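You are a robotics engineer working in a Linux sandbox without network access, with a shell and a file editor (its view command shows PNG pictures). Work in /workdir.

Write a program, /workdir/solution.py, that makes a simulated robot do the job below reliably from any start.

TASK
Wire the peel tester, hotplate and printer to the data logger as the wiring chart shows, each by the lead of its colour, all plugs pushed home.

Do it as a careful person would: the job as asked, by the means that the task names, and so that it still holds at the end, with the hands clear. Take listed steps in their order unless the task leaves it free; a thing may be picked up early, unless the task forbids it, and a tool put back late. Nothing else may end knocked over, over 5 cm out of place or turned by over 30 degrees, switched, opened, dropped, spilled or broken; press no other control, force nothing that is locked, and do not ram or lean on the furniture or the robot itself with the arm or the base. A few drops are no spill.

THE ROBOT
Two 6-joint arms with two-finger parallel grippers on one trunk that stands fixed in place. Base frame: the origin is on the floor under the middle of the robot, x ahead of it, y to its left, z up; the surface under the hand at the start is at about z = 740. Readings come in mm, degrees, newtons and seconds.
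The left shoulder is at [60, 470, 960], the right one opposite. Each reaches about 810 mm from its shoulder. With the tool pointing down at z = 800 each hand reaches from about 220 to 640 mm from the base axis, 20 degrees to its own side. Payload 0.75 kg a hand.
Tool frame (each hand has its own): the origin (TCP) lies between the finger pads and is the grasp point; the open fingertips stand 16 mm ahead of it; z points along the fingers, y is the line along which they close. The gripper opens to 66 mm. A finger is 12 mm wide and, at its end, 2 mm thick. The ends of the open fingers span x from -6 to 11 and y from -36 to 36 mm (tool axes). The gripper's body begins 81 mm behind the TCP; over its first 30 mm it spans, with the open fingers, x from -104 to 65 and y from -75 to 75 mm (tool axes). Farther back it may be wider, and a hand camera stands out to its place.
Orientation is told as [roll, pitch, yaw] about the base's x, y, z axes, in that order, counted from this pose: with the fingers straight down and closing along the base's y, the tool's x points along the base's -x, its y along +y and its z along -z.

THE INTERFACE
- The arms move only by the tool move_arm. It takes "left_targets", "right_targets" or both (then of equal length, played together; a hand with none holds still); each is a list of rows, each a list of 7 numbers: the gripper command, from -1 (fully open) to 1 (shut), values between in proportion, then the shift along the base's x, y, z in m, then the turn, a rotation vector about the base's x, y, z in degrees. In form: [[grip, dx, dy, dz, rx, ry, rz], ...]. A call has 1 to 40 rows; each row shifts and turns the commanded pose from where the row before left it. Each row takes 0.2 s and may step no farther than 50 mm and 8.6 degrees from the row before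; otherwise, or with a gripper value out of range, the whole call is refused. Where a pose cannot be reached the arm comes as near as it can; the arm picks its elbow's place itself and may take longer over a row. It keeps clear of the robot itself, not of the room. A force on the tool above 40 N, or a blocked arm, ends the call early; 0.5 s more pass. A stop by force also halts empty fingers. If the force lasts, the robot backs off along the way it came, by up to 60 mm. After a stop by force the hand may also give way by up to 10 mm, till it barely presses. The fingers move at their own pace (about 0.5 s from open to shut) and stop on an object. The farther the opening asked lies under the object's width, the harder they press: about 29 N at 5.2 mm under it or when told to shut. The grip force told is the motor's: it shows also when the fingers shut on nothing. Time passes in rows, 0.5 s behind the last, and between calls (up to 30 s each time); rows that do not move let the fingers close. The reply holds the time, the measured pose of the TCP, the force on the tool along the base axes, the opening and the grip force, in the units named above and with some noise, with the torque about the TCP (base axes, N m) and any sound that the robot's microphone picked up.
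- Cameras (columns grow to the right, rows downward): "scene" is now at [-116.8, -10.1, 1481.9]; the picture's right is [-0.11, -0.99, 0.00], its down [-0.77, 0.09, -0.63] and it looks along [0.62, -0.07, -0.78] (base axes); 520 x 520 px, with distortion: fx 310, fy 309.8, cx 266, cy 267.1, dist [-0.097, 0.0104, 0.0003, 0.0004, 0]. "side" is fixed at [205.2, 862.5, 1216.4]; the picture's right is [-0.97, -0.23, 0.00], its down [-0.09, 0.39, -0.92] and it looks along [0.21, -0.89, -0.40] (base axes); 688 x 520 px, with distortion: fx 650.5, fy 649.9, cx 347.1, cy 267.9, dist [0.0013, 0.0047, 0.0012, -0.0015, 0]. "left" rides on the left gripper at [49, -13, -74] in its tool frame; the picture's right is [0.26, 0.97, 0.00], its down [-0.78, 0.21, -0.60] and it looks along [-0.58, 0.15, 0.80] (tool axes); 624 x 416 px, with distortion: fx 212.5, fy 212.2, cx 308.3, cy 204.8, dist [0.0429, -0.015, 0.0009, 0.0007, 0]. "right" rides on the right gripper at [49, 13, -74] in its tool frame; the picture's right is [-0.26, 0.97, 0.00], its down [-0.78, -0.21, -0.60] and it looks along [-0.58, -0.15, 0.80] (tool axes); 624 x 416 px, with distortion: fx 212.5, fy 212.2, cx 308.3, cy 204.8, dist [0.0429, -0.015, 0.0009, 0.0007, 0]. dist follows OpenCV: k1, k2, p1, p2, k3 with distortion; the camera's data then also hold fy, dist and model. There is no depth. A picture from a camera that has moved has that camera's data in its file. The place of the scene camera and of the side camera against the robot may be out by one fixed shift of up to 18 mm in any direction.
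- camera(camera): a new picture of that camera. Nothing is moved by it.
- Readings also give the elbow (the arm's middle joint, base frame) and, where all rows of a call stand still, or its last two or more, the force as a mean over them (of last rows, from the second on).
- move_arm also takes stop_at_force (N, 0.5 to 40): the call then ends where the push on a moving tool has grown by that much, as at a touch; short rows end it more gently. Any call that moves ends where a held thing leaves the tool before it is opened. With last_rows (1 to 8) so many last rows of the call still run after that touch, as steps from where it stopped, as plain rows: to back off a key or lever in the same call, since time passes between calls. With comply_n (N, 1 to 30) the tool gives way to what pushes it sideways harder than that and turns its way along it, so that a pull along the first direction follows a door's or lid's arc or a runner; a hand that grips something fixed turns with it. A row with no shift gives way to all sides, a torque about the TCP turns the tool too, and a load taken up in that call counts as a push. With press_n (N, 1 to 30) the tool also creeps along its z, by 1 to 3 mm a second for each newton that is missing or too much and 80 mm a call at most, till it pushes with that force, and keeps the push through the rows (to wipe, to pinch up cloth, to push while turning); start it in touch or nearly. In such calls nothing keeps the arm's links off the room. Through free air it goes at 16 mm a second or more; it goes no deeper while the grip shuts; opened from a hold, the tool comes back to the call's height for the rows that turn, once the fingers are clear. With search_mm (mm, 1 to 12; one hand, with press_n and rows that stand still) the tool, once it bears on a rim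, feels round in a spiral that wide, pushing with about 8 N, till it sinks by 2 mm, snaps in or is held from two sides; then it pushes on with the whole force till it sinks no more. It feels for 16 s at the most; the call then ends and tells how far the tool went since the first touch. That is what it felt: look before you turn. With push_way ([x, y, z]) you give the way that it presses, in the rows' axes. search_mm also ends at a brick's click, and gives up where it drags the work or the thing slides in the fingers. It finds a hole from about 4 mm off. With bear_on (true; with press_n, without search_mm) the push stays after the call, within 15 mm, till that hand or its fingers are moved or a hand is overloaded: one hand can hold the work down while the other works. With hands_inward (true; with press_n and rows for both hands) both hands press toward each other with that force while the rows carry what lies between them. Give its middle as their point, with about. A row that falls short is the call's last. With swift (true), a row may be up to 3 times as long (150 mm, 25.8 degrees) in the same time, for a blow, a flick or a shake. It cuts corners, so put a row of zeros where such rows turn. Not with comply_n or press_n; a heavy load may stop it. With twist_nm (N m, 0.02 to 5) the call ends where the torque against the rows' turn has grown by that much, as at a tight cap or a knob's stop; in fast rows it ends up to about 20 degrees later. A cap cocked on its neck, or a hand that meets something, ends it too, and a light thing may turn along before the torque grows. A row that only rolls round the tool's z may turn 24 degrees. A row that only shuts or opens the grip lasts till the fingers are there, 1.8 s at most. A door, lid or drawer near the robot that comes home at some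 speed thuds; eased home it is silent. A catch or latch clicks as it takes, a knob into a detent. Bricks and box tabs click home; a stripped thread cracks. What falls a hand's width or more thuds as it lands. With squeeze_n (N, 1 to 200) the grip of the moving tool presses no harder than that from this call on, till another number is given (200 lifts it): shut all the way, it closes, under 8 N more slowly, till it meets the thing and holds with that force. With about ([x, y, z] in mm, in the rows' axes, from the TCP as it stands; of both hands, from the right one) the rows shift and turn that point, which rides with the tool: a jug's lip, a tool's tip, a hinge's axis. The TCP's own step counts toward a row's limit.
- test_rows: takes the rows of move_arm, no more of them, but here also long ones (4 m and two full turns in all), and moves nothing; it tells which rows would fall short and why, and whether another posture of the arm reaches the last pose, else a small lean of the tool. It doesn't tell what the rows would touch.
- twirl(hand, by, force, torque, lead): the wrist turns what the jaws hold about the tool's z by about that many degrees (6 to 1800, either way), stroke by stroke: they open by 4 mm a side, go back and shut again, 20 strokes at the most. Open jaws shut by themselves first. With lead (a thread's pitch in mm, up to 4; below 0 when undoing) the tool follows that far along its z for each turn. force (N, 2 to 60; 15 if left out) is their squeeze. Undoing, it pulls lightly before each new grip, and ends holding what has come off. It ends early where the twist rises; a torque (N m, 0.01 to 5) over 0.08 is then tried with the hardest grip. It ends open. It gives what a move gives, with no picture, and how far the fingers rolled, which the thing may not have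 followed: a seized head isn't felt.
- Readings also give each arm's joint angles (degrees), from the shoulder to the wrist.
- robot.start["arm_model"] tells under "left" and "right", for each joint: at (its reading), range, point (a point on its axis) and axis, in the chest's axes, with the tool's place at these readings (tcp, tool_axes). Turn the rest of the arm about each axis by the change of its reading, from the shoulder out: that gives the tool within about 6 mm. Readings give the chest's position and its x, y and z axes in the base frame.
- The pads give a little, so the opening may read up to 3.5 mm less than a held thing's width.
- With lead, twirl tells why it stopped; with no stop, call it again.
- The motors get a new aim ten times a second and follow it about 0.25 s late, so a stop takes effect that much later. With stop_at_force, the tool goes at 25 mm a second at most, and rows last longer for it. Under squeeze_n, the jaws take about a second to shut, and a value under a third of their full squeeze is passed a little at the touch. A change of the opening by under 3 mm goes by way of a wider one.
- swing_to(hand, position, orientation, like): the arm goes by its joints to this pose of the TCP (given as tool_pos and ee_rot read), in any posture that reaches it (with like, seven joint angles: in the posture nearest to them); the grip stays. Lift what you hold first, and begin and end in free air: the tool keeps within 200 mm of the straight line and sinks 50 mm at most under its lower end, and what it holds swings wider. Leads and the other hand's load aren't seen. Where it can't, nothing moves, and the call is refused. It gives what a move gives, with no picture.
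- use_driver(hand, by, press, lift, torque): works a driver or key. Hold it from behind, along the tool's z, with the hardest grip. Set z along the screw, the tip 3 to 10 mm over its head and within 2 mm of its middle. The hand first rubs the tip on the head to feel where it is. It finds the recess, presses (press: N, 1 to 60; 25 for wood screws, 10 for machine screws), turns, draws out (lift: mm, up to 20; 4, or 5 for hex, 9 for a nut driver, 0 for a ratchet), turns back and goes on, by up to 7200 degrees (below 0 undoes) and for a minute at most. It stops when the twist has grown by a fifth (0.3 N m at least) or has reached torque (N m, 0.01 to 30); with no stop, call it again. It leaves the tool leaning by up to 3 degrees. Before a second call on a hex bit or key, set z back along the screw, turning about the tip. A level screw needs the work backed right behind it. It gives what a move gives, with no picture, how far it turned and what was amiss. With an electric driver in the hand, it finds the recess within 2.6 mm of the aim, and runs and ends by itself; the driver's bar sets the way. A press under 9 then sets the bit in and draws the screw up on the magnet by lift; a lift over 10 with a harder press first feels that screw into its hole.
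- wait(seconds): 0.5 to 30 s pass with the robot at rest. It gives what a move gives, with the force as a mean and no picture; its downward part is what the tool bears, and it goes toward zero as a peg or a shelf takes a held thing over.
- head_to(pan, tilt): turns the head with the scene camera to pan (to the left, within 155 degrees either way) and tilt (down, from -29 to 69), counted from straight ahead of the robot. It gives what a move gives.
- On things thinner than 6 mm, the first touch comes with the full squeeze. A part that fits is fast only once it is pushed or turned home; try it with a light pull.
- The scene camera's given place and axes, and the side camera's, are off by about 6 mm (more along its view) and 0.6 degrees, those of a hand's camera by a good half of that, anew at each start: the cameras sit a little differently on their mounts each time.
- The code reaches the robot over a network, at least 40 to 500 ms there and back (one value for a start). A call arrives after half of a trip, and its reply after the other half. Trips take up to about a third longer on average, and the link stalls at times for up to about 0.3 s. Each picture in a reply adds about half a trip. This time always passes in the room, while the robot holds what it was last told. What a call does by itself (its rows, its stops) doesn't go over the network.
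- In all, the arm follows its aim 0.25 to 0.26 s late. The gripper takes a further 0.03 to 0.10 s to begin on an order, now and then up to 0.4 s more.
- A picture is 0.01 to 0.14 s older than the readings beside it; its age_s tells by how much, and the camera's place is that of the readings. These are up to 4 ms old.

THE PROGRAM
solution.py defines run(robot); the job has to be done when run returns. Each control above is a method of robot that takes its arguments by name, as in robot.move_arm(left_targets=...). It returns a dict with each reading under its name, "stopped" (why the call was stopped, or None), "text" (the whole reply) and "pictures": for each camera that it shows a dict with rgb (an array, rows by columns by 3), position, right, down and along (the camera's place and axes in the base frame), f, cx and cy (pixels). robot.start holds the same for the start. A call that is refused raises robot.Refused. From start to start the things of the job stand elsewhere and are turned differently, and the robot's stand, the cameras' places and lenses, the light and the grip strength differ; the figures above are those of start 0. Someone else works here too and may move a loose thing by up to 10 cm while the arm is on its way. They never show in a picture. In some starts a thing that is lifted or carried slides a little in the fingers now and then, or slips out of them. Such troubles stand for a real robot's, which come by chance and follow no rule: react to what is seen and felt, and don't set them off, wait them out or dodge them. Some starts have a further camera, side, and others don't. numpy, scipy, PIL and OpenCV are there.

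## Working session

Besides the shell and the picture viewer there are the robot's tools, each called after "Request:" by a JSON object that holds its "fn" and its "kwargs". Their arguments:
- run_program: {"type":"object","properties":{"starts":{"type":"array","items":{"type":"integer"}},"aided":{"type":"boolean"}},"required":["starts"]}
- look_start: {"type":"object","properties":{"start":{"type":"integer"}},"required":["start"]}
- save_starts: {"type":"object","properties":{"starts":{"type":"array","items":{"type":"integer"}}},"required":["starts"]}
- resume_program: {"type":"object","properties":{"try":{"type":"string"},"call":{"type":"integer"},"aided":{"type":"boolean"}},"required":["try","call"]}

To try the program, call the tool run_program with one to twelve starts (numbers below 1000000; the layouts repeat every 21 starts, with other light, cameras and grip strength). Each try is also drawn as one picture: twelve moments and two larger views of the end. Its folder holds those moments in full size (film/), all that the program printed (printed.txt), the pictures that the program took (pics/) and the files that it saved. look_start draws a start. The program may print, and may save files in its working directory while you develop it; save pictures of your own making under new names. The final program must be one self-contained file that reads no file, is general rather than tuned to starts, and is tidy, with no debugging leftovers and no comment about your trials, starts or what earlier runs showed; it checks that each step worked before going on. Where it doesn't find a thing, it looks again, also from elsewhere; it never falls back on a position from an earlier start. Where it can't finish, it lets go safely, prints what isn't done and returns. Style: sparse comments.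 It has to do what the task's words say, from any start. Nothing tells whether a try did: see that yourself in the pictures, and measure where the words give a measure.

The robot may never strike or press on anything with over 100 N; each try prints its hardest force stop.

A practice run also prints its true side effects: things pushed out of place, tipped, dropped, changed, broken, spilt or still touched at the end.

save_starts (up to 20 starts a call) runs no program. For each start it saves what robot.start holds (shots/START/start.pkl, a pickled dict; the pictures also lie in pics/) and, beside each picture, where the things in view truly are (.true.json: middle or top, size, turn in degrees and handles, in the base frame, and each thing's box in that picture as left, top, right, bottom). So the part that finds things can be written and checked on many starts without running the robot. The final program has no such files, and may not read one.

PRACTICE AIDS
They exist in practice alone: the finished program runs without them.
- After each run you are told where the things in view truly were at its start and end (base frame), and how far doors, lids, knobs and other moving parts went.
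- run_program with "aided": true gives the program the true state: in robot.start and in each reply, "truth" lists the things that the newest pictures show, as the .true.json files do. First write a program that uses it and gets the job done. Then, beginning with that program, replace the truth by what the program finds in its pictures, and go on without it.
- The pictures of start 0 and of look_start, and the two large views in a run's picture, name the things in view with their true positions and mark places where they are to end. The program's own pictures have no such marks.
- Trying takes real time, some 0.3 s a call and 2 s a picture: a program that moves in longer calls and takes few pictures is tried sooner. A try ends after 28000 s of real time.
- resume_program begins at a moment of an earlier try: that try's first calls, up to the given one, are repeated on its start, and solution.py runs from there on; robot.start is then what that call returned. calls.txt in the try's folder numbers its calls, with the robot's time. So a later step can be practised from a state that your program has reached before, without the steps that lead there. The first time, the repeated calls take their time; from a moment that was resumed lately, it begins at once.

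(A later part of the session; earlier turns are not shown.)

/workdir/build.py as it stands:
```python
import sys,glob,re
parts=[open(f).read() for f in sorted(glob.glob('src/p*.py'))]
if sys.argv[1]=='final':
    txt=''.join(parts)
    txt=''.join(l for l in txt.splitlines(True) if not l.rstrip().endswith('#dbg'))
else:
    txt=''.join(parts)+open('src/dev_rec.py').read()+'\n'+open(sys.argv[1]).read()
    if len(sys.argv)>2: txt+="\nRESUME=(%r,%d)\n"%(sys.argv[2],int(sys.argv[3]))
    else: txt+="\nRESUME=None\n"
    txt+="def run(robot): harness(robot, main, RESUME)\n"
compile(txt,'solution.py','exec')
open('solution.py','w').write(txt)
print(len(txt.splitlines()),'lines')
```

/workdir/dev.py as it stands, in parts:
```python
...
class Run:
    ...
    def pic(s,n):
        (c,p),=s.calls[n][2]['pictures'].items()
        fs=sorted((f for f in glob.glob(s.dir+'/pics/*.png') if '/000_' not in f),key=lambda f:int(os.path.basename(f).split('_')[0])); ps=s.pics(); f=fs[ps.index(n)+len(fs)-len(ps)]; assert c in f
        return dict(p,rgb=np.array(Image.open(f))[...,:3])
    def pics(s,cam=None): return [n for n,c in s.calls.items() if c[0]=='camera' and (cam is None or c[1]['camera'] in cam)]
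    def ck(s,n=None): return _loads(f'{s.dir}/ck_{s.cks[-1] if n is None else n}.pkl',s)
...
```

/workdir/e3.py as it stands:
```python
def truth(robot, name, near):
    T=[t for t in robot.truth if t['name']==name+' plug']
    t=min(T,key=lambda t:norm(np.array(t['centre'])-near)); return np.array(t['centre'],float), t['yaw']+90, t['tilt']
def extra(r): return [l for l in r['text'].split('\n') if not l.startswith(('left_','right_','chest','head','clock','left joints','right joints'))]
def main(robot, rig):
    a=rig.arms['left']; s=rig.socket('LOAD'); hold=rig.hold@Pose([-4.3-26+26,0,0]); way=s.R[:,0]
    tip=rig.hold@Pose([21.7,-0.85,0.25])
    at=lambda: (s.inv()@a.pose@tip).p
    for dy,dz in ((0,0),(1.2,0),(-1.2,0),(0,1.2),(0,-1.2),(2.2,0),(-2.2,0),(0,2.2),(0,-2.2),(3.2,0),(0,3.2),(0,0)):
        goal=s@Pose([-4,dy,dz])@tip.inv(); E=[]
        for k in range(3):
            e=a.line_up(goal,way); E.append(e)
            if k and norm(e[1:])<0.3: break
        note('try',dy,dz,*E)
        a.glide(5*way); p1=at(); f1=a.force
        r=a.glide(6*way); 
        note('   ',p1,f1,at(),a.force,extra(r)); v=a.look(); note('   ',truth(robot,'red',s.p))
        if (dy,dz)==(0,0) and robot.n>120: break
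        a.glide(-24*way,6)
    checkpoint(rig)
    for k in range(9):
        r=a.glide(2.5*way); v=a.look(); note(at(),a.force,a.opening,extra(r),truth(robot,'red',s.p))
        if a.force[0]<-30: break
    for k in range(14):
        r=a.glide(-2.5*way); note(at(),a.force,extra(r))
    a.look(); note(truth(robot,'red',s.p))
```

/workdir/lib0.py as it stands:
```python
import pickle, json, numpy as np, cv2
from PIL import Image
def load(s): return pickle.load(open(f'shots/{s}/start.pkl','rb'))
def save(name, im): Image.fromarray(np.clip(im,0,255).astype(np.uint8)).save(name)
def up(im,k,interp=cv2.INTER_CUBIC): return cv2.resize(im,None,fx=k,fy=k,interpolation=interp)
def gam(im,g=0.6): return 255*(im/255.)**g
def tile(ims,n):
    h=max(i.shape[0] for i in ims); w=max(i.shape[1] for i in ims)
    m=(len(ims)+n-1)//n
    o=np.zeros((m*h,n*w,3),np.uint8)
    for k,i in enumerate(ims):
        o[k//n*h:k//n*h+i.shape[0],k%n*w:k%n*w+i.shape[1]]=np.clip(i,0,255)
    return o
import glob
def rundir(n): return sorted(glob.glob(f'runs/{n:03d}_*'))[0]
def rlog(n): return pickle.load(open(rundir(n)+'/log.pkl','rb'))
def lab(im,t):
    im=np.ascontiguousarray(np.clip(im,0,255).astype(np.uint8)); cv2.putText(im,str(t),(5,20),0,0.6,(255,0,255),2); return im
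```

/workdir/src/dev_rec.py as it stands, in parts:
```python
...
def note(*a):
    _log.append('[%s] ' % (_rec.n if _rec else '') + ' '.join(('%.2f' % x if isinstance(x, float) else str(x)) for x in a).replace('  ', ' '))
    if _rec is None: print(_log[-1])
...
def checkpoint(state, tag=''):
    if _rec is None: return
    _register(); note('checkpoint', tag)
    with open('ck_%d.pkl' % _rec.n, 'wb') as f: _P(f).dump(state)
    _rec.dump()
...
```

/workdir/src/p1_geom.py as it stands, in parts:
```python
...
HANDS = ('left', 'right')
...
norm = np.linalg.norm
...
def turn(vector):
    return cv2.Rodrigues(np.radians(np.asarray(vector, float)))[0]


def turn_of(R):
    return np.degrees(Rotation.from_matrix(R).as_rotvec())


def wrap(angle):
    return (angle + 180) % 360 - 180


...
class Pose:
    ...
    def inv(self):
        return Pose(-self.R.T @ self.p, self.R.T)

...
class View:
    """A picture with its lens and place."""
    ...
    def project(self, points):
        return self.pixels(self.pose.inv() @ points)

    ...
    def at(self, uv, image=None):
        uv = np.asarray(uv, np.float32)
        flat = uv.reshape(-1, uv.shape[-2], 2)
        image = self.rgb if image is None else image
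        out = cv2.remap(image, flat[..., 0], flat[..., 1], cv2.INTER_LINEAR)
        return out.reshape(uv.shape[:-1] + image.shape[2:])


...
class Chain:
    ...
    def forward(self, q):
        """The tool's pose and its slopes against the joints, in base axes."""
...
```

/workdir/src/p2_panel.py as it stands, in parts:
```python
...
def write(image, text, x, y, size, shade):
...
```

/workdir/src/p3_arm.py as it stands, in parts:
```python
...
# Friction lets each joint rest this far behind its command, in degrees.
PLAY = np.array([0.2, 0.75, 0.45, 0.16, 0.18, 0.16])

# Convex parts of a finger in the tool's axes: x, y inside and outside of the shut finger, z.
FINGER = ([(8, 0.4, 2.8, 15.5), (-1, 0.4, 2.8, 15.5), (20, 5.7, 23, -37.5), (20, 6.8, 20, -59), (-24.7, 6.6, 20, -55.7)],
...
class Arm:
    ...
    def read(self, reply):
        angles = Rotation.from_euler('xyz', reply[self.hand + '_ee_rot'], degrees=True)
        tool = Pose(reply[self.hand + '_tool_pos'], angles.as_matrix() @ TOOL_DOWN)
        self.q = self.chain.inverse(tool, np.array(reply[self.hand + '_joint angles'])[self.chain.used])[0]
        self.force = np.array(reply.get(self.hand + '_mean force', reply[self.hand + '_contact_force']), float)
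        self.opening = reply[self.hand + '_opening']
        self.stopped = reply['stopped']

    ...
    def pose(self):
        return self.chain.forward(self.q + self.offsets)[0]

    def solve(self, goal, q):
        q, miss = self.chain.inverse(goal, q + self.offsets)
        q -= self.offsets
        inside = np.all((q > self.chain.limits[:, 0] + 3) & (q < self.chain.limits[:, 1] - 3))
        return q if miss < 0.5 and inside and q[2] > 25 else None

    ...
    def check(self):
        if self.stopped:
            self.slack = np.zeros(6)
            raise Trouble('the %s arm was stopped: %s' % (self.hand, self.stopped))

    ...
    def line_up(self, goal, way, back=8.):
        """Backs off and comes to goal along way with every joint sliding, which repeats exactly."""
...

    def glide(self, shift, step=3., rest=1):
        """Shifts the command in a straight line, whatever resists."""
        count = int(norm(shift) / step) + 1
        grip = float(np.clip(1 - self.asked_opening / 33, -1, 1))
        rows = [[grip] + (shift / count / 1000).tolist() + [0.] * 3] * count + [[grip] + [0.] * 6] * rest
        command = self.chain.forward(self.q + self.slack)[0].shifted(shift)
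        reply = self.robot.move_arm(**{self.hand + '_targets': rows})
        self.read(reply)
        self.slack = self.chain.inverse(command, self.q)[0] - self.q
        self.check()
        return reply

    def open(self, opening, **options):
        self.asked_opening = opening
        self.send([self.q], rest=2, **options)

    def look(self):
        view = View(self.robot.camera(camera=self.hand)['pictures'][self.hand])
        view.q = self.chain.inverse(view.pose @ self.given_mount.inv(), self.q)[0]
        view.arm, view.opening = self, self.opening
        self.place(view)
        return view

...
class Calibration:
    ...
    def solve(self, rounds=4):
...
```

```bash
cd /workdir; cat runs/009_start1/log.txt | sed 's/array//g; s/  */ /g'; python3 -c "
exec(open('dev.py').read())
R=Run('009'); ps=R.pics(); print(ps,R.cks)
H=[lab(gam(up(R.pic(i)['rgb'][130:240,255:345],2.5),.8),i) for i in R.pics(HANDS)]
save('v/a.png',tile(H[:18],6))
"
```

```text
[98] try 0 0 [-1.08 -0.69 -0.71] [0.48 0.13 0.22]
[100] [ 0.64 0.2 -0.06] [-6.5 2.9 4.1] [ 4.76 0.16 -0.04] [-8.5 2. 4.2] []
[101] (([516., 330., 776.]), 1.0, 90)
[105] try 1.20 0 [ 0.27 -0.61 -0.41] [-0.52 0.68 0.27] [ 0.38 -0.45 -0.25]
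[107] [-0.33 0.25 -0.36] [-5.4 1.1 3.5] [ 4.49 0.47 -0.24] [-7.3 0.9 2.2] []
[108] (([516., 330., 776.]), 1.0, 90)
[112] try -1.20 0 [-0.1 -0.3 -0.07] [-1.15 0.69 -0.58] [ 0.2 -0.43 0.4 ]
[114] [-1.02 -0.36 -1.28] [-9.6 3.2 6. ] [-0.54 -0.7 -3.34] [-16.6 4.1 7.7] []
[115] (([510., 329., 773.]), 1.0, 93)
[119] try 0 1.20 [-0.8 0.67 0.5 ] [ 0.66 -0.6 0.03] [ 0.48 0.02 -0.51]
[121] [-2.01 -0.86 0.09] [-8.5 2.1 1.8] [ 2.13 0.08 -2.91] [-8.3 2.3 -0.4] []
[122] (([513., 330., 774.]), 0.0, 95)
[126] try 0 -1.20 [-0.21 0.25 0.63] [ 0.01 -0.03 -0.71] [-0.54 -0.3 -0.18]
[128] [ 0.48 0.43 -3.07] [-4.7 1.5 0.5] [ 3.94 0.28 -3.12] [-8.5 2.5 3.4] []
[129] (([515., 330., 774.]), 0.0, 95)
[133] try 2.20 0 [-0. 0.34 -0.1 ] [-0.85 -1.13 -0.2 ] [-0.01 0.42 -0.61]
[135] [-1.21 0.84 -1.57] [-5.6 0.7 0.3] [ 2.66 0.17 -3.2 ] [-10.4 2.2 3.9] []
[136] (([514., 330., 774.]), 0.0, 95)
[140] try -2.20 0 [0.72 0.49 1.13] [-0.31 -0.23 -0.36] [ 1.21 -0.82 0.31]
[142] [-1.66 -1.92 -2.2 ] [-8. 1. 2.7] [-1.52 -2.73 -5.32] [-14.7 2.3 3.5] []
[143] (([510., 327., 772.]), 0.0, 95)
[147] try 0 2.20 [-1.64 1.11 -0.79] [ 0.58 -0.96 0.22] [-0.24 0.6 -0.39]
[149] [-2.04 -1.26 0.37] [-8.4 1.4 1.9] [-1.25 -1.81 -1.15] [-16. 2.1 6.2] []
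[150] (([510., 328., 776.]), 0.0, 95)
[154] try 0 -2.20 [0.23 0.99 0.3 ] [-0.73 -0.79 0.12] [ 0.52 1.15 -0.42]
[156] [ 0.05 0.45 -2.87] [-3.8 1.7 0. ] [ 2.79 0.4 -3.18] [-11.8 3.3 4.7] []
[157] (([514., 330., 773.]), 0.0, 96)
[161] try 3.20 0 [-0.98 -1.07 0.22] [-0.23 -0.59 -0.79] [-0. -0.28 0.48]
[163] [-0.89 1.66 -2.7 ] [-5.9 0.5 0.3] [ 2.39 0.48 -3.18] [-10.1 1.5 3. ] []
[164] (([514., 330., 773.]), 0.0, 96)
[167] try 0 3.20 [-0.15 -0. 0.24] [-0.11 -0.06 0.08]
[169] [-2. -0.77 1.62] [-8.3 2. 2.7] [-1.34 -1.78 -1.3 ] [-16.1 2.5 5.1] []
[170] (([510., 328., 776.]), 0.0, 95)
[174] try 0 0 [-0.13 0.34 -0.25] [-0. 0.25 -0.4 ] [ 0.09 0.23 -0.71]
[176] [-1.22 -0.1 -1.52] [-5.9 1.3 0.8] [ 2.53 0.36 -3.02] [-9.7 2.2 1.5] []
[177] (([514., 330., 774.]), 0.0, 95)
[177] checkpoint 
[179] [ 5.14 0.43 -3.13] [-11.2 3. 3.9] 11.00 [] (([516., 330., 774.]), 0.0, 95)
[181] [ 5.3 0.38 -3.2 ] [-13.5 3.8 5. ] 11.00 [] (([516., 330., 774.]), 0.0, 95)
[183] [ 5.98 0.51 -3.21] [-18.1 4.8 9. ] 11.00 [] (([517., 330., 774.]), 1.0, 95)
[185] [ 7.12 0.07 -3.84] [-20.5 5.3 9.3] 11.00 [] (([518., 330., 774.]), 1.0, 95)
[187] [ 7.58 0.25 -5.26] [-22.2 4.7 12. ] 11.00 [] (([518., 329., 773.]), 1.0, 98)
[189] [ 8.21 0.06 -5.9 ] [-24.7 6.3 13.1] 11.00 [] (([518., 329., 772.]), 1.0, 99)
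[191] [ 8.64 0.01 -6.83] [-27.1 6.8 13.7] 11.00 [] (([519., 329., 772.]), 1.0, 100)
[193] [ 9.81 0.21 -7.94] [-29.5 7.5 14.9] 11.10 [] (([519., 329., 771.]), 1.0, 102)
[195] [11.88 0.02 -9.36] [-31.6 8.2 14.7] 11.10 [] (([519., 329., 771.]), 1.0, 103)
[196] [11.88 0.12 -9.46] [-25.7 6.4 14.6] []
[197] [12.54 0. -9.88] [-18.8 4. 13.6] []
[198] [12.5 0.01 -9.79] [-13.7 3.1 12.3] []
[199] [12.39 0.13 -9.5 ] [-8.8 1.2 7.8] []
[200] [12.33 0.2 -9.23] [-5.2 0.9 5.5] []
[201] [12.11 0.56 -8.64] [ 0.4 -0.8 2.5] []
[202] [11.86 0.57 -8.26] [ 4.4 -1.3 -0.1] []
[203] [11.72 0.62 -7.84] [ 5.9 -3.1 -0.4] []
[204] [11.28 0.96 -7.01] [11.7 -4.1 -3.7] []
[205] [ 9.7 0.97 -6.28] [13.7 -4.6 -4.4] []
[206] [ 4.2 1.05 -6.81] [ 4.6 -0.6 -1.3] []
[207] [-0.34 2.42 -9.39] [ 4. -1.1 -1.8] []
[208] [ -2.89 2.42 -10.11] [ 5.8 -1.2 -3. ] []
[209] [ -5.01 3.11 -10. ] [ 4.6 -1.8 -2.5] []
[210] (([502., 332., 770.]), -1.0, 95)
[210] wall 167.78 in calls 166.60
[101, 108, 115, 122, 129, 136, 143, 150, 157, 164, 170, 177, 179, 181, 183, 185, 187, 189, 191, 193, 195, 210] [177]
```

View /workdir/v/a.png

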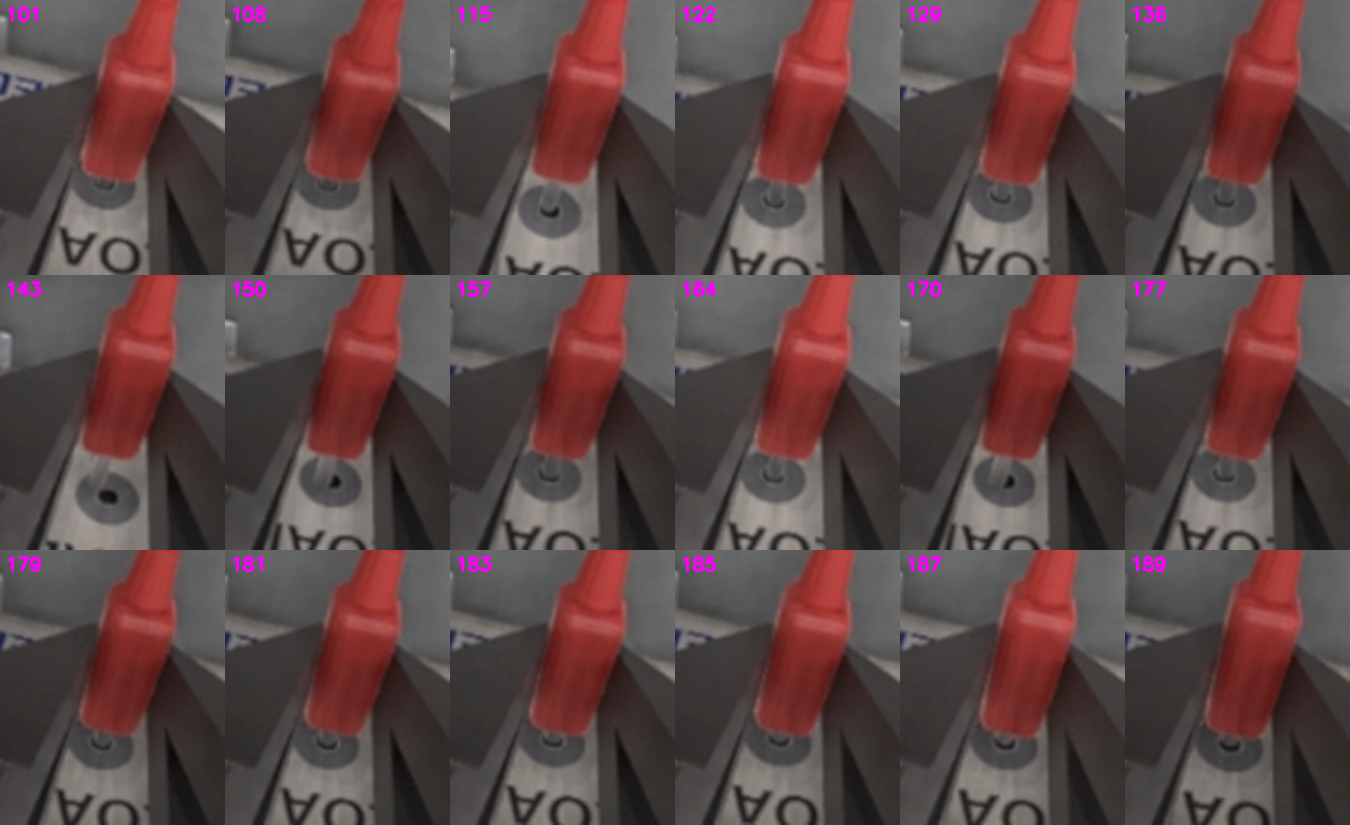

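```bash
cd /workdir; cat > fr3.py <<'E'
exec(open('dev.py').read())
import sys
for name,h in (('009','left'),('008','left'),('006_start17','left'),('006_start17','right'),('006_start1','right')):
    R=Run(name); rig=R.ck(); a=rig.arms[h]; C=None; D=[]
    for n,c in R.calls.items():
        if c[0]=='move_arm' and h+'_targets' in c[1]:
            a.read(c[2]); rows=np.array(c[1][h+'_targets'])
            if C is None: C=a.chain.forward(a.q)[0]
            else:
                for r in rows: C=Pose(C.p+1000*r[1:4],turn(r[4:])@C.R)
            T,J=a.chain.forward(a.q); w=np.r_[c[2][h+'_contact_force'],c[2][h+'_moment']]
            Jm=np.vstack([J[:3]*57.3/1000,J[3:]])
            D.append((np.r_[C.p-T.p,turn_of(C.R@T.R.T)],J,Jm.T@w,a.q,w))
    # pose error = -J diag(1/K) tau + const
    A=np.vstack([np.c_[-J*t,np.eye(6)] for e,J,t,q,w in D]); b=np.concatenate([d[0] for d in D]); W=np.tile([1,1,1,4,4,4],len(D))
    x=np.linalg.lstsq(A*W[:,None],b*W,rcond=None)[0]; r=(A@x-b).reshape(-1,6)
    print(name,h,len(D),'deg/Nm',x[:6],'const',x[6:],'res',r.std(0),'tau sd',np.std([d[2] for d in D],0))
    if name=='009':
        L=np.array([np.linalg.solve(J,e) for e,J,t,q,w in D]); T=np.array([d[2] for d in D])
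        for j in range(6): print(j,np.polyfit(L[:,j],T[:,j],1),np.corrcoef(L[:,j],T[:,j])[0,1],L[:,j].std())
E
python3 fr3.py | sed 's/  */ /g'
```

```text
009 left 92 deg/Nm [ 0.34 -0.15 -0.07 1.49 0.56 1.36] const [-0.37 -0.99 2.11 0.13 -0.25 -0.26] res [2.22 1.5 3.09 0.24 0.61 0.2 ] tau sd [0.32 0.8 2.4 0.16 1.57 0.04]
0 [-0.66 0.29] -0.5155679337734914 0.2518271380259204
1 [-0.01 -0.08] -0.004444002148336681 0.6206308459396852
2 [-3.49 2.67] -0.8455071549543273 0.582155336047141
3 [-0.25 -0.01] -0.37210214839662387 0.23782872208815514
4 [-1.74 0.01] -0.7135705031795014 0.6430235517142951
5 [-0.01 0.01] -0.09245808215187677 0.30572214747765425
008 left 25 deg/Nm [ 0.13 0.6 0.01 -0.75 0.17 2.3 ] const [ 0.69 -1.01 2.99 0.23 -1.06 -0.3 ] res [1.84 1.25 3.38 0.31 0.67 0.23] tau sd [0.2 0.67 1.25 0.09 0.8 0.03]
006_start17 left 19 deg/Nm [ 0.16 0.71 0.35 -0.3 -0.45 1.15] const [ 1.43 -1.36 4.31 -0.41 0.36 0.45] res [0.98 1.33 3.79 0.44 0.37 0.32] tau sd [0.5 0.57 0.72 0.21 0.51 0.03]
006_start17 right 19 deg/Nm [ 0.17 0.38 0.02 -1. -0.04 -0.77] const [ 1.47 4.07 4.23 0.61 0.34 -0.2 ] res [1.54 1.74 2.8 0.42 0.32 0.25] tau sd [0.54 0.53 0.74 0.19 0.54 0.03]
006_start1 right 19 deg/Nm [0. 0.61 0.12 0.12 0.14 0.85] const [ 1.83 1.61 3.52 0.45 0.12 -0.38] res [1.33 1.13 2.39 0.41 0.32 0.26] tau sd [0.46 0.51 0.8 0.19 0.57 0.03]
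```

```bash
cd /workdir; cat > fr4.py <<'E'
exec(open('dev.py').read())
name,h='009','left'
R=Run(name); rig=R.ck(); a=rig.arms[h]; C=None
for n,c in R.calls.items():
    if c[0]=='move_arm' and h+'_targets' in c[1]:
        a.read(c[2]); rows=np.array(c[1][h+'_targets'])
        if C is None: C=a.chain.forward(a.q)[0]
        else:
            for r in rows: C=Pose(C.p+1000*r[1:4],turn(r[4:])@C.R)
        T,J=a.chain.forward(a.q); w=np.r_[c[2][h+'_contact_force'],c[2][h+'_moment']]
        Jm=np.vstack([J[:3]*57.3/1000,J[3:]]); e=np.r_[C.p-T.p,turn_of(C.R@T.R.T)]
        if n<108 or n>170: print(n,np.round(e,1),'w',w,'lag',np.linalg.solve(J,e),'tau',Jm.T@w)
print(a.q)
E
python3 fr4.py | sed 's/  */ /g'
```

```text
97 [0. 0. 0. 0. 0. 0.] w [-4.5 1.1 1.6 -0.02 -0.07 -0.05] lag [-0. -0. -0. 0. 0. 0.] tau [ 0.17 -0.03 1.35 0.05 0.74 -0.04]
98 [ 0.5 0.1 0.2 0. -0.1 -0.1] w [-3.7 1.2 0.3 -0.01 -0.11 -0.04] lag [-0.02 0. -0.05 -0.06 -0.03 -0.07] tau [ 0.01 0.42 1.37 0.01 0.63 -0.03]
99 [ 0.4 -0.1 0. 0. -0.1 -0.2] w [-6.5 2.9 4.1 -0.03 -0.17 -0.02] lag [ 0.01 0.02 -0.03 -0.04 -0.07 -0.16] tau [-0.39 -0.88 1.56 -0.07 1.06 -0.01]
100 [ 2.3 -0.1 -0.1 -0.1 -0.2 -0.2] w [-8.5 2. 4.2 -0.01 -0.22 -0.01] lag [-0.11 0.23 -0.39 0.09 -0.07 -0.39] tau [ 0.27 -0.71 2.1 0.1 1.3 -0. ]
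102 [ 0.2 -2.9 8.8 -0.3 -1.1 -0.3] w [ 4.6 -2.3 -2.5 0.04 0.06 0.05] lag [ 0.39 -1.44 0.66 -0.31 -0.32 0.37] tau [ 0.33 0.28 -1.39 0.06 -0.84 0.04]
103 [ 0.8 -0.5 -0.2 0.2 -0. -0.1] w [-3.5 0.8 0.4 -0.01 -0.1 -0.08] lag [ 0.1 0.15 -0.24 -0.27 0.12 0.2 ] tau [ 0.2 0.33 1.22 0.01 0.56 -0.07]
104 [ 0.3 0.3 0.1 0.5 0.1 -0. ] w [-3.4 1. 0.4 -0.06 -0.14 -0.01] lag [ 0.15 0.11 -0.27 -0.68 0.46 0.56] tau [0.03 0.27 1.16 0.06 0.51 0.01]
105 [ 0.7 -0.2 -0.1 0.2 -0.1 -0.3] w [-4.8 0.8 0.8 -0.04 -0.1 0. ] lag [ 0.09 0.11 -0.14 -0.35 0.03 0.04] tau [0.3 0.34 1.6 0.15 0.77 0.01]
106 [ 1.6 1.2 0.3 0.1 -0.3 -0. ] w [-5.4 1.1 3.5 0.04 -0.14 0. ] lag [-0.12 0.04 -0.07 -0.4 -0.19 0.18] tau [ 0.25 -0.82 1.13 0.04 0.8 -0.01]
107 [ 2.8 1.1 0.1 0.1 -0.4 -0.1] w [-7.3 0.9 2.2 -0.01 -0.14 -0.05] lag [-0.18 0.17 -0.26 -0.27 -0.29 -0.1 ] tau [ 0.64 0.06 2.12 0.18 1.14 -0.04]
171 [-3.4 -3.5 7.5 -0.2 -1.1 -0.5] w [ 4.2 -1.7 -3.6 0.04 0.13 0.06] lag [ 0.66 -1.66 1.46 -0.66 -0.84 0.74] tau [ 0.11 0.97 -0.8 0.06 -0.62 0.05]
172 [-2.6 -0.9 -1.3 0.2 -0.1 -0.3] w [-3.8 1.2 1.6 -0.04 -0.13 -0.01] lag [ 0.3 -0.13 0.61 -0.44 -0.45 0.34] tau [-0. -0.2 1.03 0.03 0.57 0. ]
173 [-2.6 -0.7 -1.7 0.2 0.1 -0.4] w [-3.9 1.1 1.9 -0.03 -0.12 -0.06] lag [ 0.25 -0.05 0.54 -0.36 -0.35 0.13] tau [ 0.11 -0.32 0.99 0. 0.57 -0.05]
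174 [-2.5 -0.4 -2.4 0.3 0.2 -0.4] w [-3.7 0.4 0.4 -0.04 -0.09 -0.01] lag [ 0.25 0.1 0.4 -0.45 -0.2 0.2 ] tau [0.34 0.34 1.24 0.13 0.57 0. ]
175 [-0.4 -0.6 -0.4 0.2 -0.3 -0.3] w [-5.9 1.3 0.8 0. -0.07 0. ] lag [ 0.19 -0.07 0.32 -0.53 -0.48 0.27] tau [0.23 0.6 2.11 0.13 1.05 0. ]
176 [ 1.8 -0.9 0.8 0. -0.8 -0.5] w [-9.7 2.2 1.5 0.01 -0.04 0.01] lag [ 0.13 -0.14 0.23 -0.55 -0.88 0.12] tau [0.33 0.98 3.49 0.21 1.81 0.01]
178 [ 1.7 -0.9 0.9 0. -0.8 -0.6] w [-11.2 3. 3.9 0.03 -0.05 0.03] lag [ 0.13 -0.17 0.26 -0.51 -0.89 -0.01] tau [0.14 0.13 3.5 0.17 2.06 0.02]
180 [ 4. -0.9 0.8 -0. -1.1 -0.6] w [-13.5 3.8 5. 0. -0.08 0.04] lag [ 0.03 0.02 -0.03 -0.56 -1.11 -0.08] tau [ 0.08 -0.01 4.13 0.2 2.46 0.04]
182 [ 5.8 -1. 0.7 -0. -1.3 -0.6] w [-18.1 4.8 9. 0. -0.09 0.03] lag [ 0.01 0.21 -0.33 -0.67 -1.18 -0.03] tau [ 0.27 -1.11 4.9 0.25 3.22 0.03]
184 [ 7.1 -0.5 1.1 -0.1 -1.8 -0.6] w [-20.5 5.3 9.3 0.06 -0.09 0.03] lag [-0.08 0.14 -0.24 -0.81 -1.6 -0.01] tau [ 0.37 -0.81 5.78 0.27 3.72 0.02]
186 [ 9.1 -0.6 2.4 -0.2 -2. -0.7] w [-22.2 4.7 12. 0.04 -0.01 0.06] lag [-0.16 0.16 -0.57 -0.72 -1.53 -0.28] tau [ 0.85 -1.76 5.71 0.44 3.96 0.05]
188 [10.9 -0.3 2.8 -0.3 -2.4 -0.9] w [-24.7 6.3 13.1 0. -0.01 0.06] lag [-0.29 0.14 -0.59 -0.68 -1.97 -0.53] tau [ 0.46 -1.79 6.52 0.4 4.52 0.06]
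190 [12.9 -0.3 3.5 -0.4 -2.8 -0.9] w [-27.1 6.8 13.7 0.05 0.06 0.07] lag [-0.35 0.14 -0.73 -0.8 -2.25 -0.52] tau [ 0.55 -1.56 7.4 0.45 5.08 0.06]
192 [14.2 -0.5 4.5 -0.5 -3. -0.8] w [-29.5 7.5 14.9 0.04 0.15 0.08] lag [-0.37 0.11 -0.9 -0.78 -2.26 -0.47] tau [ 0.54 -1.59 8.13 0.5 5.63 0.07]
194 [14.6 -0.3 5.8 -0.6 -3.2 -0.7] w [-31.6 8.2 14.7 -0.01 0.15 0.07] lag [-0.41 -0.09 -0.8 -0.77 -2.38 -0.42] tau [ 0.5 -1.1 9.01 0.56 6.06 0.07]
196 [12.1 -0.4 5.9 -0.6 -3.2 -0.7] w [-25.7 6.4 14.6 0.05 0.34 0.12] lag [-0.3 -0.44 -0.13 -0.84 -2.68 -0.23] tau [ 0.47 -1.96 6.83 0.5 5.06 0.1 ]
197 [ 9. -0.3 6.5 -0.4 -2.9 -0.8] w [-18.8 4. 13.6 0.03 0.35 0.09] lag [-0.16 -0.78 0.36 -0.93 -2.47 -0.12] tau [ 0.66 -2.79 4.25 0.44 3.63 0.07]
198 [ 6.6 -0.3 6.6 -0.2 -2.6 -0.7] w [-13.7 3.1 12.3 0.04 0.39 0.1 ] lag [-0.02 -0.96 0.64 -1.06 -2.19 0.22] tau [ 0.36 -3.04 2.64 0.31 2.7 0.08]
199 [ 4.3 -0.5 6.6 -0.1 -2.1 -0.6] w [-8.8 1.2 7.8 0.02 0.39 0.09] lag [ 0.09 -1.03 0.71 -1.02 -1.64 0.3 ] tau [ 0.57 -1.82 1.75 0.34 1.78 0.08]
200 [ 1.9 -0.6 6.5 -0.1 -1.8 -0.6] w [-5.2 0.9 5.5 0.05 0.43 0.06] lag [ 0.15 -1.22 1.07 -0.85 -1.54 0.24] tau [ 0.24 -1.29 1.03 0.19 1.23 0.04]
201 [-0.3 -1. 6.2 0.1 -1.2 -0.7] w [ 0.4 -0.8 2.5 -0.02 0.37 0.04] lag [ 0.27 -1.24 1.1 -0.78 -1.01 0.22] tau [ 0.28 -0.98 -0.56 0.17 0.1 0.04]
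202 [-2.5 -1.1 6. 0.1 -0.9 -0.6] w [ 4.4 -1.3 -0.1 0. 0.37 0.01] lag [ 0.37 -1.37 1.36 -0.78 -0.8 0.42] tau [-0.01 -0.43 -1.43 0.02 -0.55 0. ]
203 [-4.8 -1.1 5.8 0.2 -0.5 -0.5] w [ 5.9 -3.1 -0.4 -0.02 0.3 0.03] lag [ 0.45 -1.49 1.57 -0.66 -0.48 0.41] tau [ 0.59 -0.71 -2.21 0.16 -1.02 0.03]
204 [-6.8 -1.5 5.2 0.3 -0.1 -0.5] w [11.7 -4.1 -3.7 0. 0.24 0.02] lag [ 0.55 -1.51 1.67 -0.54 -0.15 0.43] tau [ 0.27 -0.21 -3.69 -0.01 -2.04 0.02]
205 [-7.7 -1.6 4.6 0.4 0.1 -0.4] w [13.7 -4.6 -4.4 0.03 0.14 0.02] lag [ 0.62 -1.46 1.67 -0.6 0.04 0.65] tau [ 0.22 -0.33 -4.42 -0.09 -2.48 0.01]
206 [-4.8 -1.7 4.9 0.2 -0.3 -0.3] w [ 4.6 -0.6 -1.3 -0.05 -0.13 -0.03] lag [ 0.51 -1.27 1.3 -0.59 -0.23 0.62] tau [-0.33 -0.34 -1.61 -0.16 -0.95 -0.02]
207 [-2.9 -2.9 7.2 0. -0.8 -0.7] w [ 4. -1.1 -1.8 -0.02 0.05 0.01] lag [ 0.56 -1.49 1.22 -0.57 -0.49 0.34] tau [-0.06 0.14 -1.16 -0.02 -0.7 0.01]
208 [-2.9 -2.8 7.8 -0.1 -1. -0.7] w [ 5.8 -1.2 -3. 0.01 0.12 0.03] lag [ 0.56 -1.65 1.41 -0.61 -0.74 0.36] tau [-0.28 0.45 -1.48 -0.08 -0.9 0.02]
209 [-3.3 -3.5 7.7 -0.1 -1. -0.7] w [ 4.6 -1.8 -2.5 0. 0.11 0.06] lag [ 0.66 -1.66 1.45 -0.65 -0.76 0.51] tau [ 0.12 0.37 -1.25 0.06 -0.77 0.06]
[ 19.01 32.29 101.66 -8.89 35.21 30.19]
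```

```bash
cd /workdir; python3 - <<'E'
s=open('src/p3_arm.py').read()
a=s.index("    def glide("); b=s.index("    def open(")
s=s[:a]+'''    def glide(self, shift, force=(0, 0, 0), spin=(0, 0, 0), step=3., rest=1):
        """Shifts the command in a straight line, and adds what the soft joints need to push harder by force."""
        J = self.chain.forward(self.q)[1]
        change = np.r_[shift, spin] + J @ (np.degrees(J[:3].T @ force) / 1000 / STIFFNESS)
        count = int(norm(change[:3]) / step) + 1
        grip = float(np.clip(1 - self.asked_opening / 33, -1, 1))
        rows = [[grip] + (change / count / [1000, 1000, 1000, 1, 1, 1]).tolist()] * count + [[grip] + [0.] * 6] * rest
        command = self.q + self.slack + np.linalg.solve(J, change)
        reply = self.robot.move_arm(**{self.hand + '_targets': rows})
        self.read(reply)
        self.slack = command - self.q
        self.check()
        return reply

'''+s[b:]
s=s.replace("0.16, 0.18, 0.16])\n","0.16, 0.18, 0.16])\nSTIFFNESS = np.array([5., 5.2, 5.2, 1.5, 2.7, 1.5])  # N m per degree\n",1)
open('src/p3_arm.py','w').write(s)
s=open('e3.py').read()
s=s[:s.index("    for dy,dz in")]+'''    tip=tip@Pose([2.3,-0.2,0])
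    for rep in range(3):
        e=a.line_up(s@Pose([-20,0,0])@tip.inv(),way); note('line',e)
        for x in (-15,-10,-6,-3):
            p=at(); a.glide(s.R@([x,0,0]-p)); note(at(),a.force)
    checkpoint(rig)
    F=0
    for k in range(14):
        p=at(); dF=0 if k==0 else np.clip(short,-2,4)
        F+=dF
        r=a.glide(s.R@np.r_[2.5-(short if k else 0),-p[1:]*.5], dF*way); short=p[0]+2.5-at()[0]
        v=a.look(); note(F,at(),turn_of((s.inv()@a.pose@tip).R),a.force,extra(r),truth(robot,'red',s.p))
        if F>24: break
    r=a.glide(-short*way,-F*way); note(at(),a.force,extra(r))
    checkpoint(rig)
    for k in range(9):
        r=a.glide(0*way,-3*way); note(at(),a.force,extra(r))
        if at()[0]<8: break
    a.look(); note(truth(robot,'red',s.p))
'''
open('e4.py','w').write(s)
E
python3 build.py e4.py 008_start1 96
```

```text
760 lines
```

Request:
{"fn": "resume_program", "kwargs": {"try": "008_start1", "call": 96, "aided": true}}

```text
start 1: the program ran to its end; ended at 169 s after 54 calls; force stops 0; side effects: lg red lead a is still touched; picture: runs/010_start1/film.png
truly, at the start (base frame, mm): red lead middle [470.0, 255.0, 744.0]; red plug middle [444.0, 401.0, 746.0], turned 3.0 degrees; red plug middle [484.0, 404.0, 746.0], turned 3.0 degrees; blue lead middle [286.0, -138.0, 742.0]; blue plug middle [273.0, -289.0, 746.0], turned -177.0 degrees; blue plug middle [313.0, -287.0, 746.0], turned -177.0 degrees; black lead middle [398.0, 169.0, 743.0]; black plug middle [457.0, 306.0, 746.0], turned -29.0 degrees; black plug middle [492.0, 285.0, 746.0], turned -28.0 degrees; yellow lead middle [369.0, 207.0, 744.0]; yellow plug middle [339.0, 355.0, 746.0], turned 4.0 degrees; yellow plug middle [378.0, 359.0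, 746.0], turned 4.0 degrees; orange lead middle [484.0, -212.0, 742.0]; orange plug middle [460.0, -354.0, 746.0], turned 167.0 degrees; orange plug middle [499.0, -363.0, 746.0], turned 167.0 degrees; green lead middle [350.0, -131.0, 742.0]
truly, at the end (base frame, mm): red lead middle [461.0, 256.0, 749.0]; red plug middle [521.0, 330.0, 775.0], turned -90.0 degrees; red plug middle [484.0, 404.0, 746.0], turned 4.0 degrees; blue lead middle [286.0, -138.0, 742.0]; blue plug middle [273.0, -289.0, 746.0], turned -177.0 degrees; blue plug middle [313.0, -287.0, 746.0], turned -177.0 degrees; black lead middle [398.0, 169.0, 743.0]; black plug middle [457.0, 306.0, 746.0], turned -29.0 degrees; black plug middle [492.0, 285.0, 746.0], turned -28.0 degrees; yellow lead middle [369.0, 207.0, 744.0]; yellow plug middle [339.0, 355.0, 746.0], turned 4.0 degrees; yellow plug middle [378.0, 359.0, 746.0], turned 4.0 degrees; orange lead middle [484.0, -212.0, 742.0]; orange plug middle [460.0, -354.0, 746.0], turned 167.0 degrees; orange plug middle [499.0, -363.0, 746.0], turned 167.0 degrees; green lead middle [350.0, -131.0, 742.0]
```

```bash
cd /workdir; cat runs/010_start1/log.txt | sed 's/array//g; s/  */ /g'
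```

```text
[97] line [-1.55 -0.65 -1.36]
[98] [-15.97 -0.16 0.05] [-4.8 1.3 0.6]
[99] [-9.43 0.32 -1.41] [-4.1 1.6 0.2]
[100] [-7.3 -0.2 -0.42] [-4.2 1.2 0.5]
[101] [-2.15 0.61 -0.02] [-3.8 1.9 0.2]
[102] line [ 1.16 -0.97 0.66]
[103] [-15. -1.24 -0.03] [-5. 1.6 0.3]
[104] [-9.75 1.11 0.61] [-3.4 1.8 1.1]
[105] [-6.23 -0.38 -0.3 ] [-3.8 1.2 0.9]
[106] [-2.78 -0.97 0.16] [-3.5 0.9 0.2]
[107] line [-0.37 0.6 -0.91]
[108] [-15.33 0.18 -0.8 ] [-3.2 1. 1.1]
[109] [-9.28 -0.57 -0.31] [-3.8 1.7 0.7]
[110] [-5.64 0.23 -0.01] [-3.2 1.2 0.4]
[111] [-3.42 -0.26 0.18] [-4.3 1.2 0.2]
[111] checkpoint 
[113] 0 [-1.3 -0.54 0.57] [-0.06 0.18 0.4 ] [-4.1 1. 0.9] [] (([508., 329., 776.]), 1.0, 90)
[115] 0.38 [ 1.81 0.01 -0.08] [-0.05 0.27 0.4 ] [-5.1 0.8 3.7] [] (([511., 330., 776.]), 1.0, 90)
[117] -0.23 [3.11 0.14 0.06] [-0.05 0.37 0.41] [-5.8 2.9 2.6] [] (([512., 330., 776.]), 1.0, 90)
[119] 0.97 [ 4.7 0.02 -0.02] [0.04 0.48 0.53] [-7.7 2.5 4.1] [] (([514., 330., 776.]), 1.0, 90)
[121] 1.88 [7.42 0.21 0.08] [0.05 0.47 0.43] [-7.5 2.5 4.1] [] (([516., 330., 776.]), 1.0, 90)
[123] 1.65 [ 8.3 -0.01 -0.06] [0.13 0.68 0.55] [-10.5 2.9 6.4] [] (([518., 330., 776.]), 1.0, 90)
[125] 3.28 [9.12 0.22 0.01] [0.04 0.57 0.63] [-9.9 1.3 5.2] [] (([518., 330., 776.]), 1.0, 90)
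[127] 4.96 [ 9.8 0.05 -0.26] [0.13 0.68 0.65] [-14.9 4.3 6.4] [] (([519., 330., 776.]), 1.0, 90)
[129] 6.77 [10.72 0.07 -0.21] [0.24 0.59 0.48] [-12.2 3.6 3.9] [] (([520., 330., 776.]), 1.0, 90)
[131] 8.36 [13.36 0.1 -0.15] [0.26 0.48 0.28] [-12.1 2.2 2.2] ['heard: snap'] (([522., 330., 776.]), 1.0, 90)
[133] 8.22 [14.13 -0.04 -0.19] [0.44 0.69 0.13] [-16.1 4.5 4.5] [] (([523., 330., 776.]), 1.0, 90)
[135] 9.95 [14.21 -0.02 -0.35] [0.44 0.79 0.13] [-21.1 5. 7.1] [] (([523., 330., 776.]), 1.0, 90)
[137] 12.36 [14.21 -0.12 -0.35] [0.44 0.79 0.13] [-21.1 5. 5.9] [] (([523., 330., 776.]), 1.0, 90)
[139] 14.86 [14.31 -0.13 -0.45] [0.44 0.79 0.13] [-23.4 5.3 6.8] [] (([523., 330., 776.]), 1.0, 90)
[140] [14.13 0.16 -0.49] [-6.1 1.3 8.6] []
[140] checkpoint 
[141] [14.14 0.18 -0.52] [-4.2 -0.2 8.5] []
[142] [14.04 0.28 -0.47] [-1.8 0.7 7.7] []
[143] [13.94 0.28 -0.47] [-0.2 0.4 8.2] []
[144] [13.93 0.35 -0.48] [ 2.8 -0.2 8.9] []
[145] [13.85 0.37 -0.51] [ 6.9 -1.6 9.5] []
[146] [13.76 0.45 -0.58] [ 9.8 -2.1 8. ] []
[147] [13.24 0.53 -0.75] [ 9.8 -2. 8.4] []
[148] [12.92 0.54 -1.01] [11.7 -1.5 7.4] []
[149] [11.9 0.74 -1.21] [12.9 -2.7 8.5] []
[150] (([521., 330., 775.]), 0.0, 92)
[150] wall 58.69 in calls 57.62
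```

```bash
cd /workdir; python3 -c "
exec(open('dev.py').read())
R=Run('010'); print({k:v for k,v in R.calls[130][2].items() if 'left' not in k and 'right' not in k and k not in('text','truth')})
R=Run('007')
crops=[(76,150,0,150,140),(76,270,0,160,140),(79,230,0,170,160),(83,190,0,170,140),(90,270,0,180,140),(93,250,20,140,140),(104,200,0,170,170),(108,270,0,150,130)]
save('v/a.png',tile([up(R.pic(i)['rgb'][y:y+h,x:x+w],2.8) for i,x,y,w,h in crops],4))
# colour statistics on scene + hand start pictures
import colorsys
for s in (0,1,2,5,7,8,11,22,24):
  for cam in ('scene','left','right'):
    st=load(s); v=View(st['pictures'][cam]); T=json.load(open(f'shots/{s}/pics/000_{cam}.true.json'))['things']
    if cam=='scene':
      out=[]
      g=v.at(v.project(np.array([[x,y,740.] for x in range(300,440,10) for y in range(-300,300,10)]))); w=np.median(g,0)
      for t in T:
        if 'plug' in t['name']:
          l,tp,r,b=t['box']; P=v.rgb[max(tp-4,0):b+4,max(l-4,0):r+4].reshape(-1,3)/w
          if t['name'][:3]=='bla': c=P[np.argsort(P.sum(1))[:12]].mean(0)
          else: c=P[np.argsort(-np.ptp(P,axis=1))[:12]].mean(0)
          h,sa,va=colorsys.rgb_to_hsv(*c); out.append('%s %d %.2f %.2f'%(t['name'][:3],wrap(h*360),sa,va))
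      print(s,np.round(w),' | '.join(out[::2]))
"
```

```text
{'stopped': None, 'clock': 151.3, 'chest position': [-0.2, -0.1, 960.1], 'chest axes': [[1.0, 0.0, 0.0002], [0.0, 1.0, 0.0], [-0.0002, 0.0, 1.0]], 'head pan, tilt': [0.2, 52.5], 'heard': 'snap', 'pictures': {}}
0 [49. 50. 44.] red 0 0.69 1.40 | blu -135 0.63 1.53 | bla 38 0.25 0.07 | yel 42 0.69 1.83 | ora 17 0.74 2.63
1 [104. 105. 103.] red 0 0.61 1.40 | blu -137 0.61 1.27 | bla -61 0.05 0.33 | yel 44 0.60 2.19 | ora 18 0.69 1.69
2 [101. 100.  95.] red 0 0.61 1.60 | blu -138 0.64 1.10 | bla 4 0.10 0.21 | yel 45 0.62 2.28 | ora 19 0.68 1.85
5 [134. 124. 124.] red 0 0.55 1.56 | blu -138 0.61 1.16 | bla -136 0.08 0.39 | yel 52 0.54 1.81 | ora 21 0.66 1.63
7 [95. 99. 98.] red 1 0.59 1.67 | blu -137 0.57 1.43 | bla 0 0.47 0.61 | yel 43 0.62 2.26 | ora 18 0.70 1.77
8 [67. 69. 70.] red 1 0.63 1.41 | blu -139 0.65 1.70 | bla -50 0.08 0.11 | yel 43 0.63 1.64 | ora 18 0.70 2.48
11 [120. 117. 105.] red 1 0.57 1.57 | blu -138 0.65 1.44 | bla 64 0.01 0.41 | yel 49 0.54 1.93 | ora 20 0.67 1.63
22 [105. 101.  91.] red 0 0.61 1.53 | blu -137 0.62 1.27 | bla 15 0.09 0.39 | yel 44 0.64 2.23 | ora 18 0.71 1.76
24 [117. 109. 104.] red 0 0.53 1.42 | blu -138 0.62 1.28 | bla -133 0.05 0.38 | yel 50 0.55 1.92 | ora 20 0.64 1.68
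```

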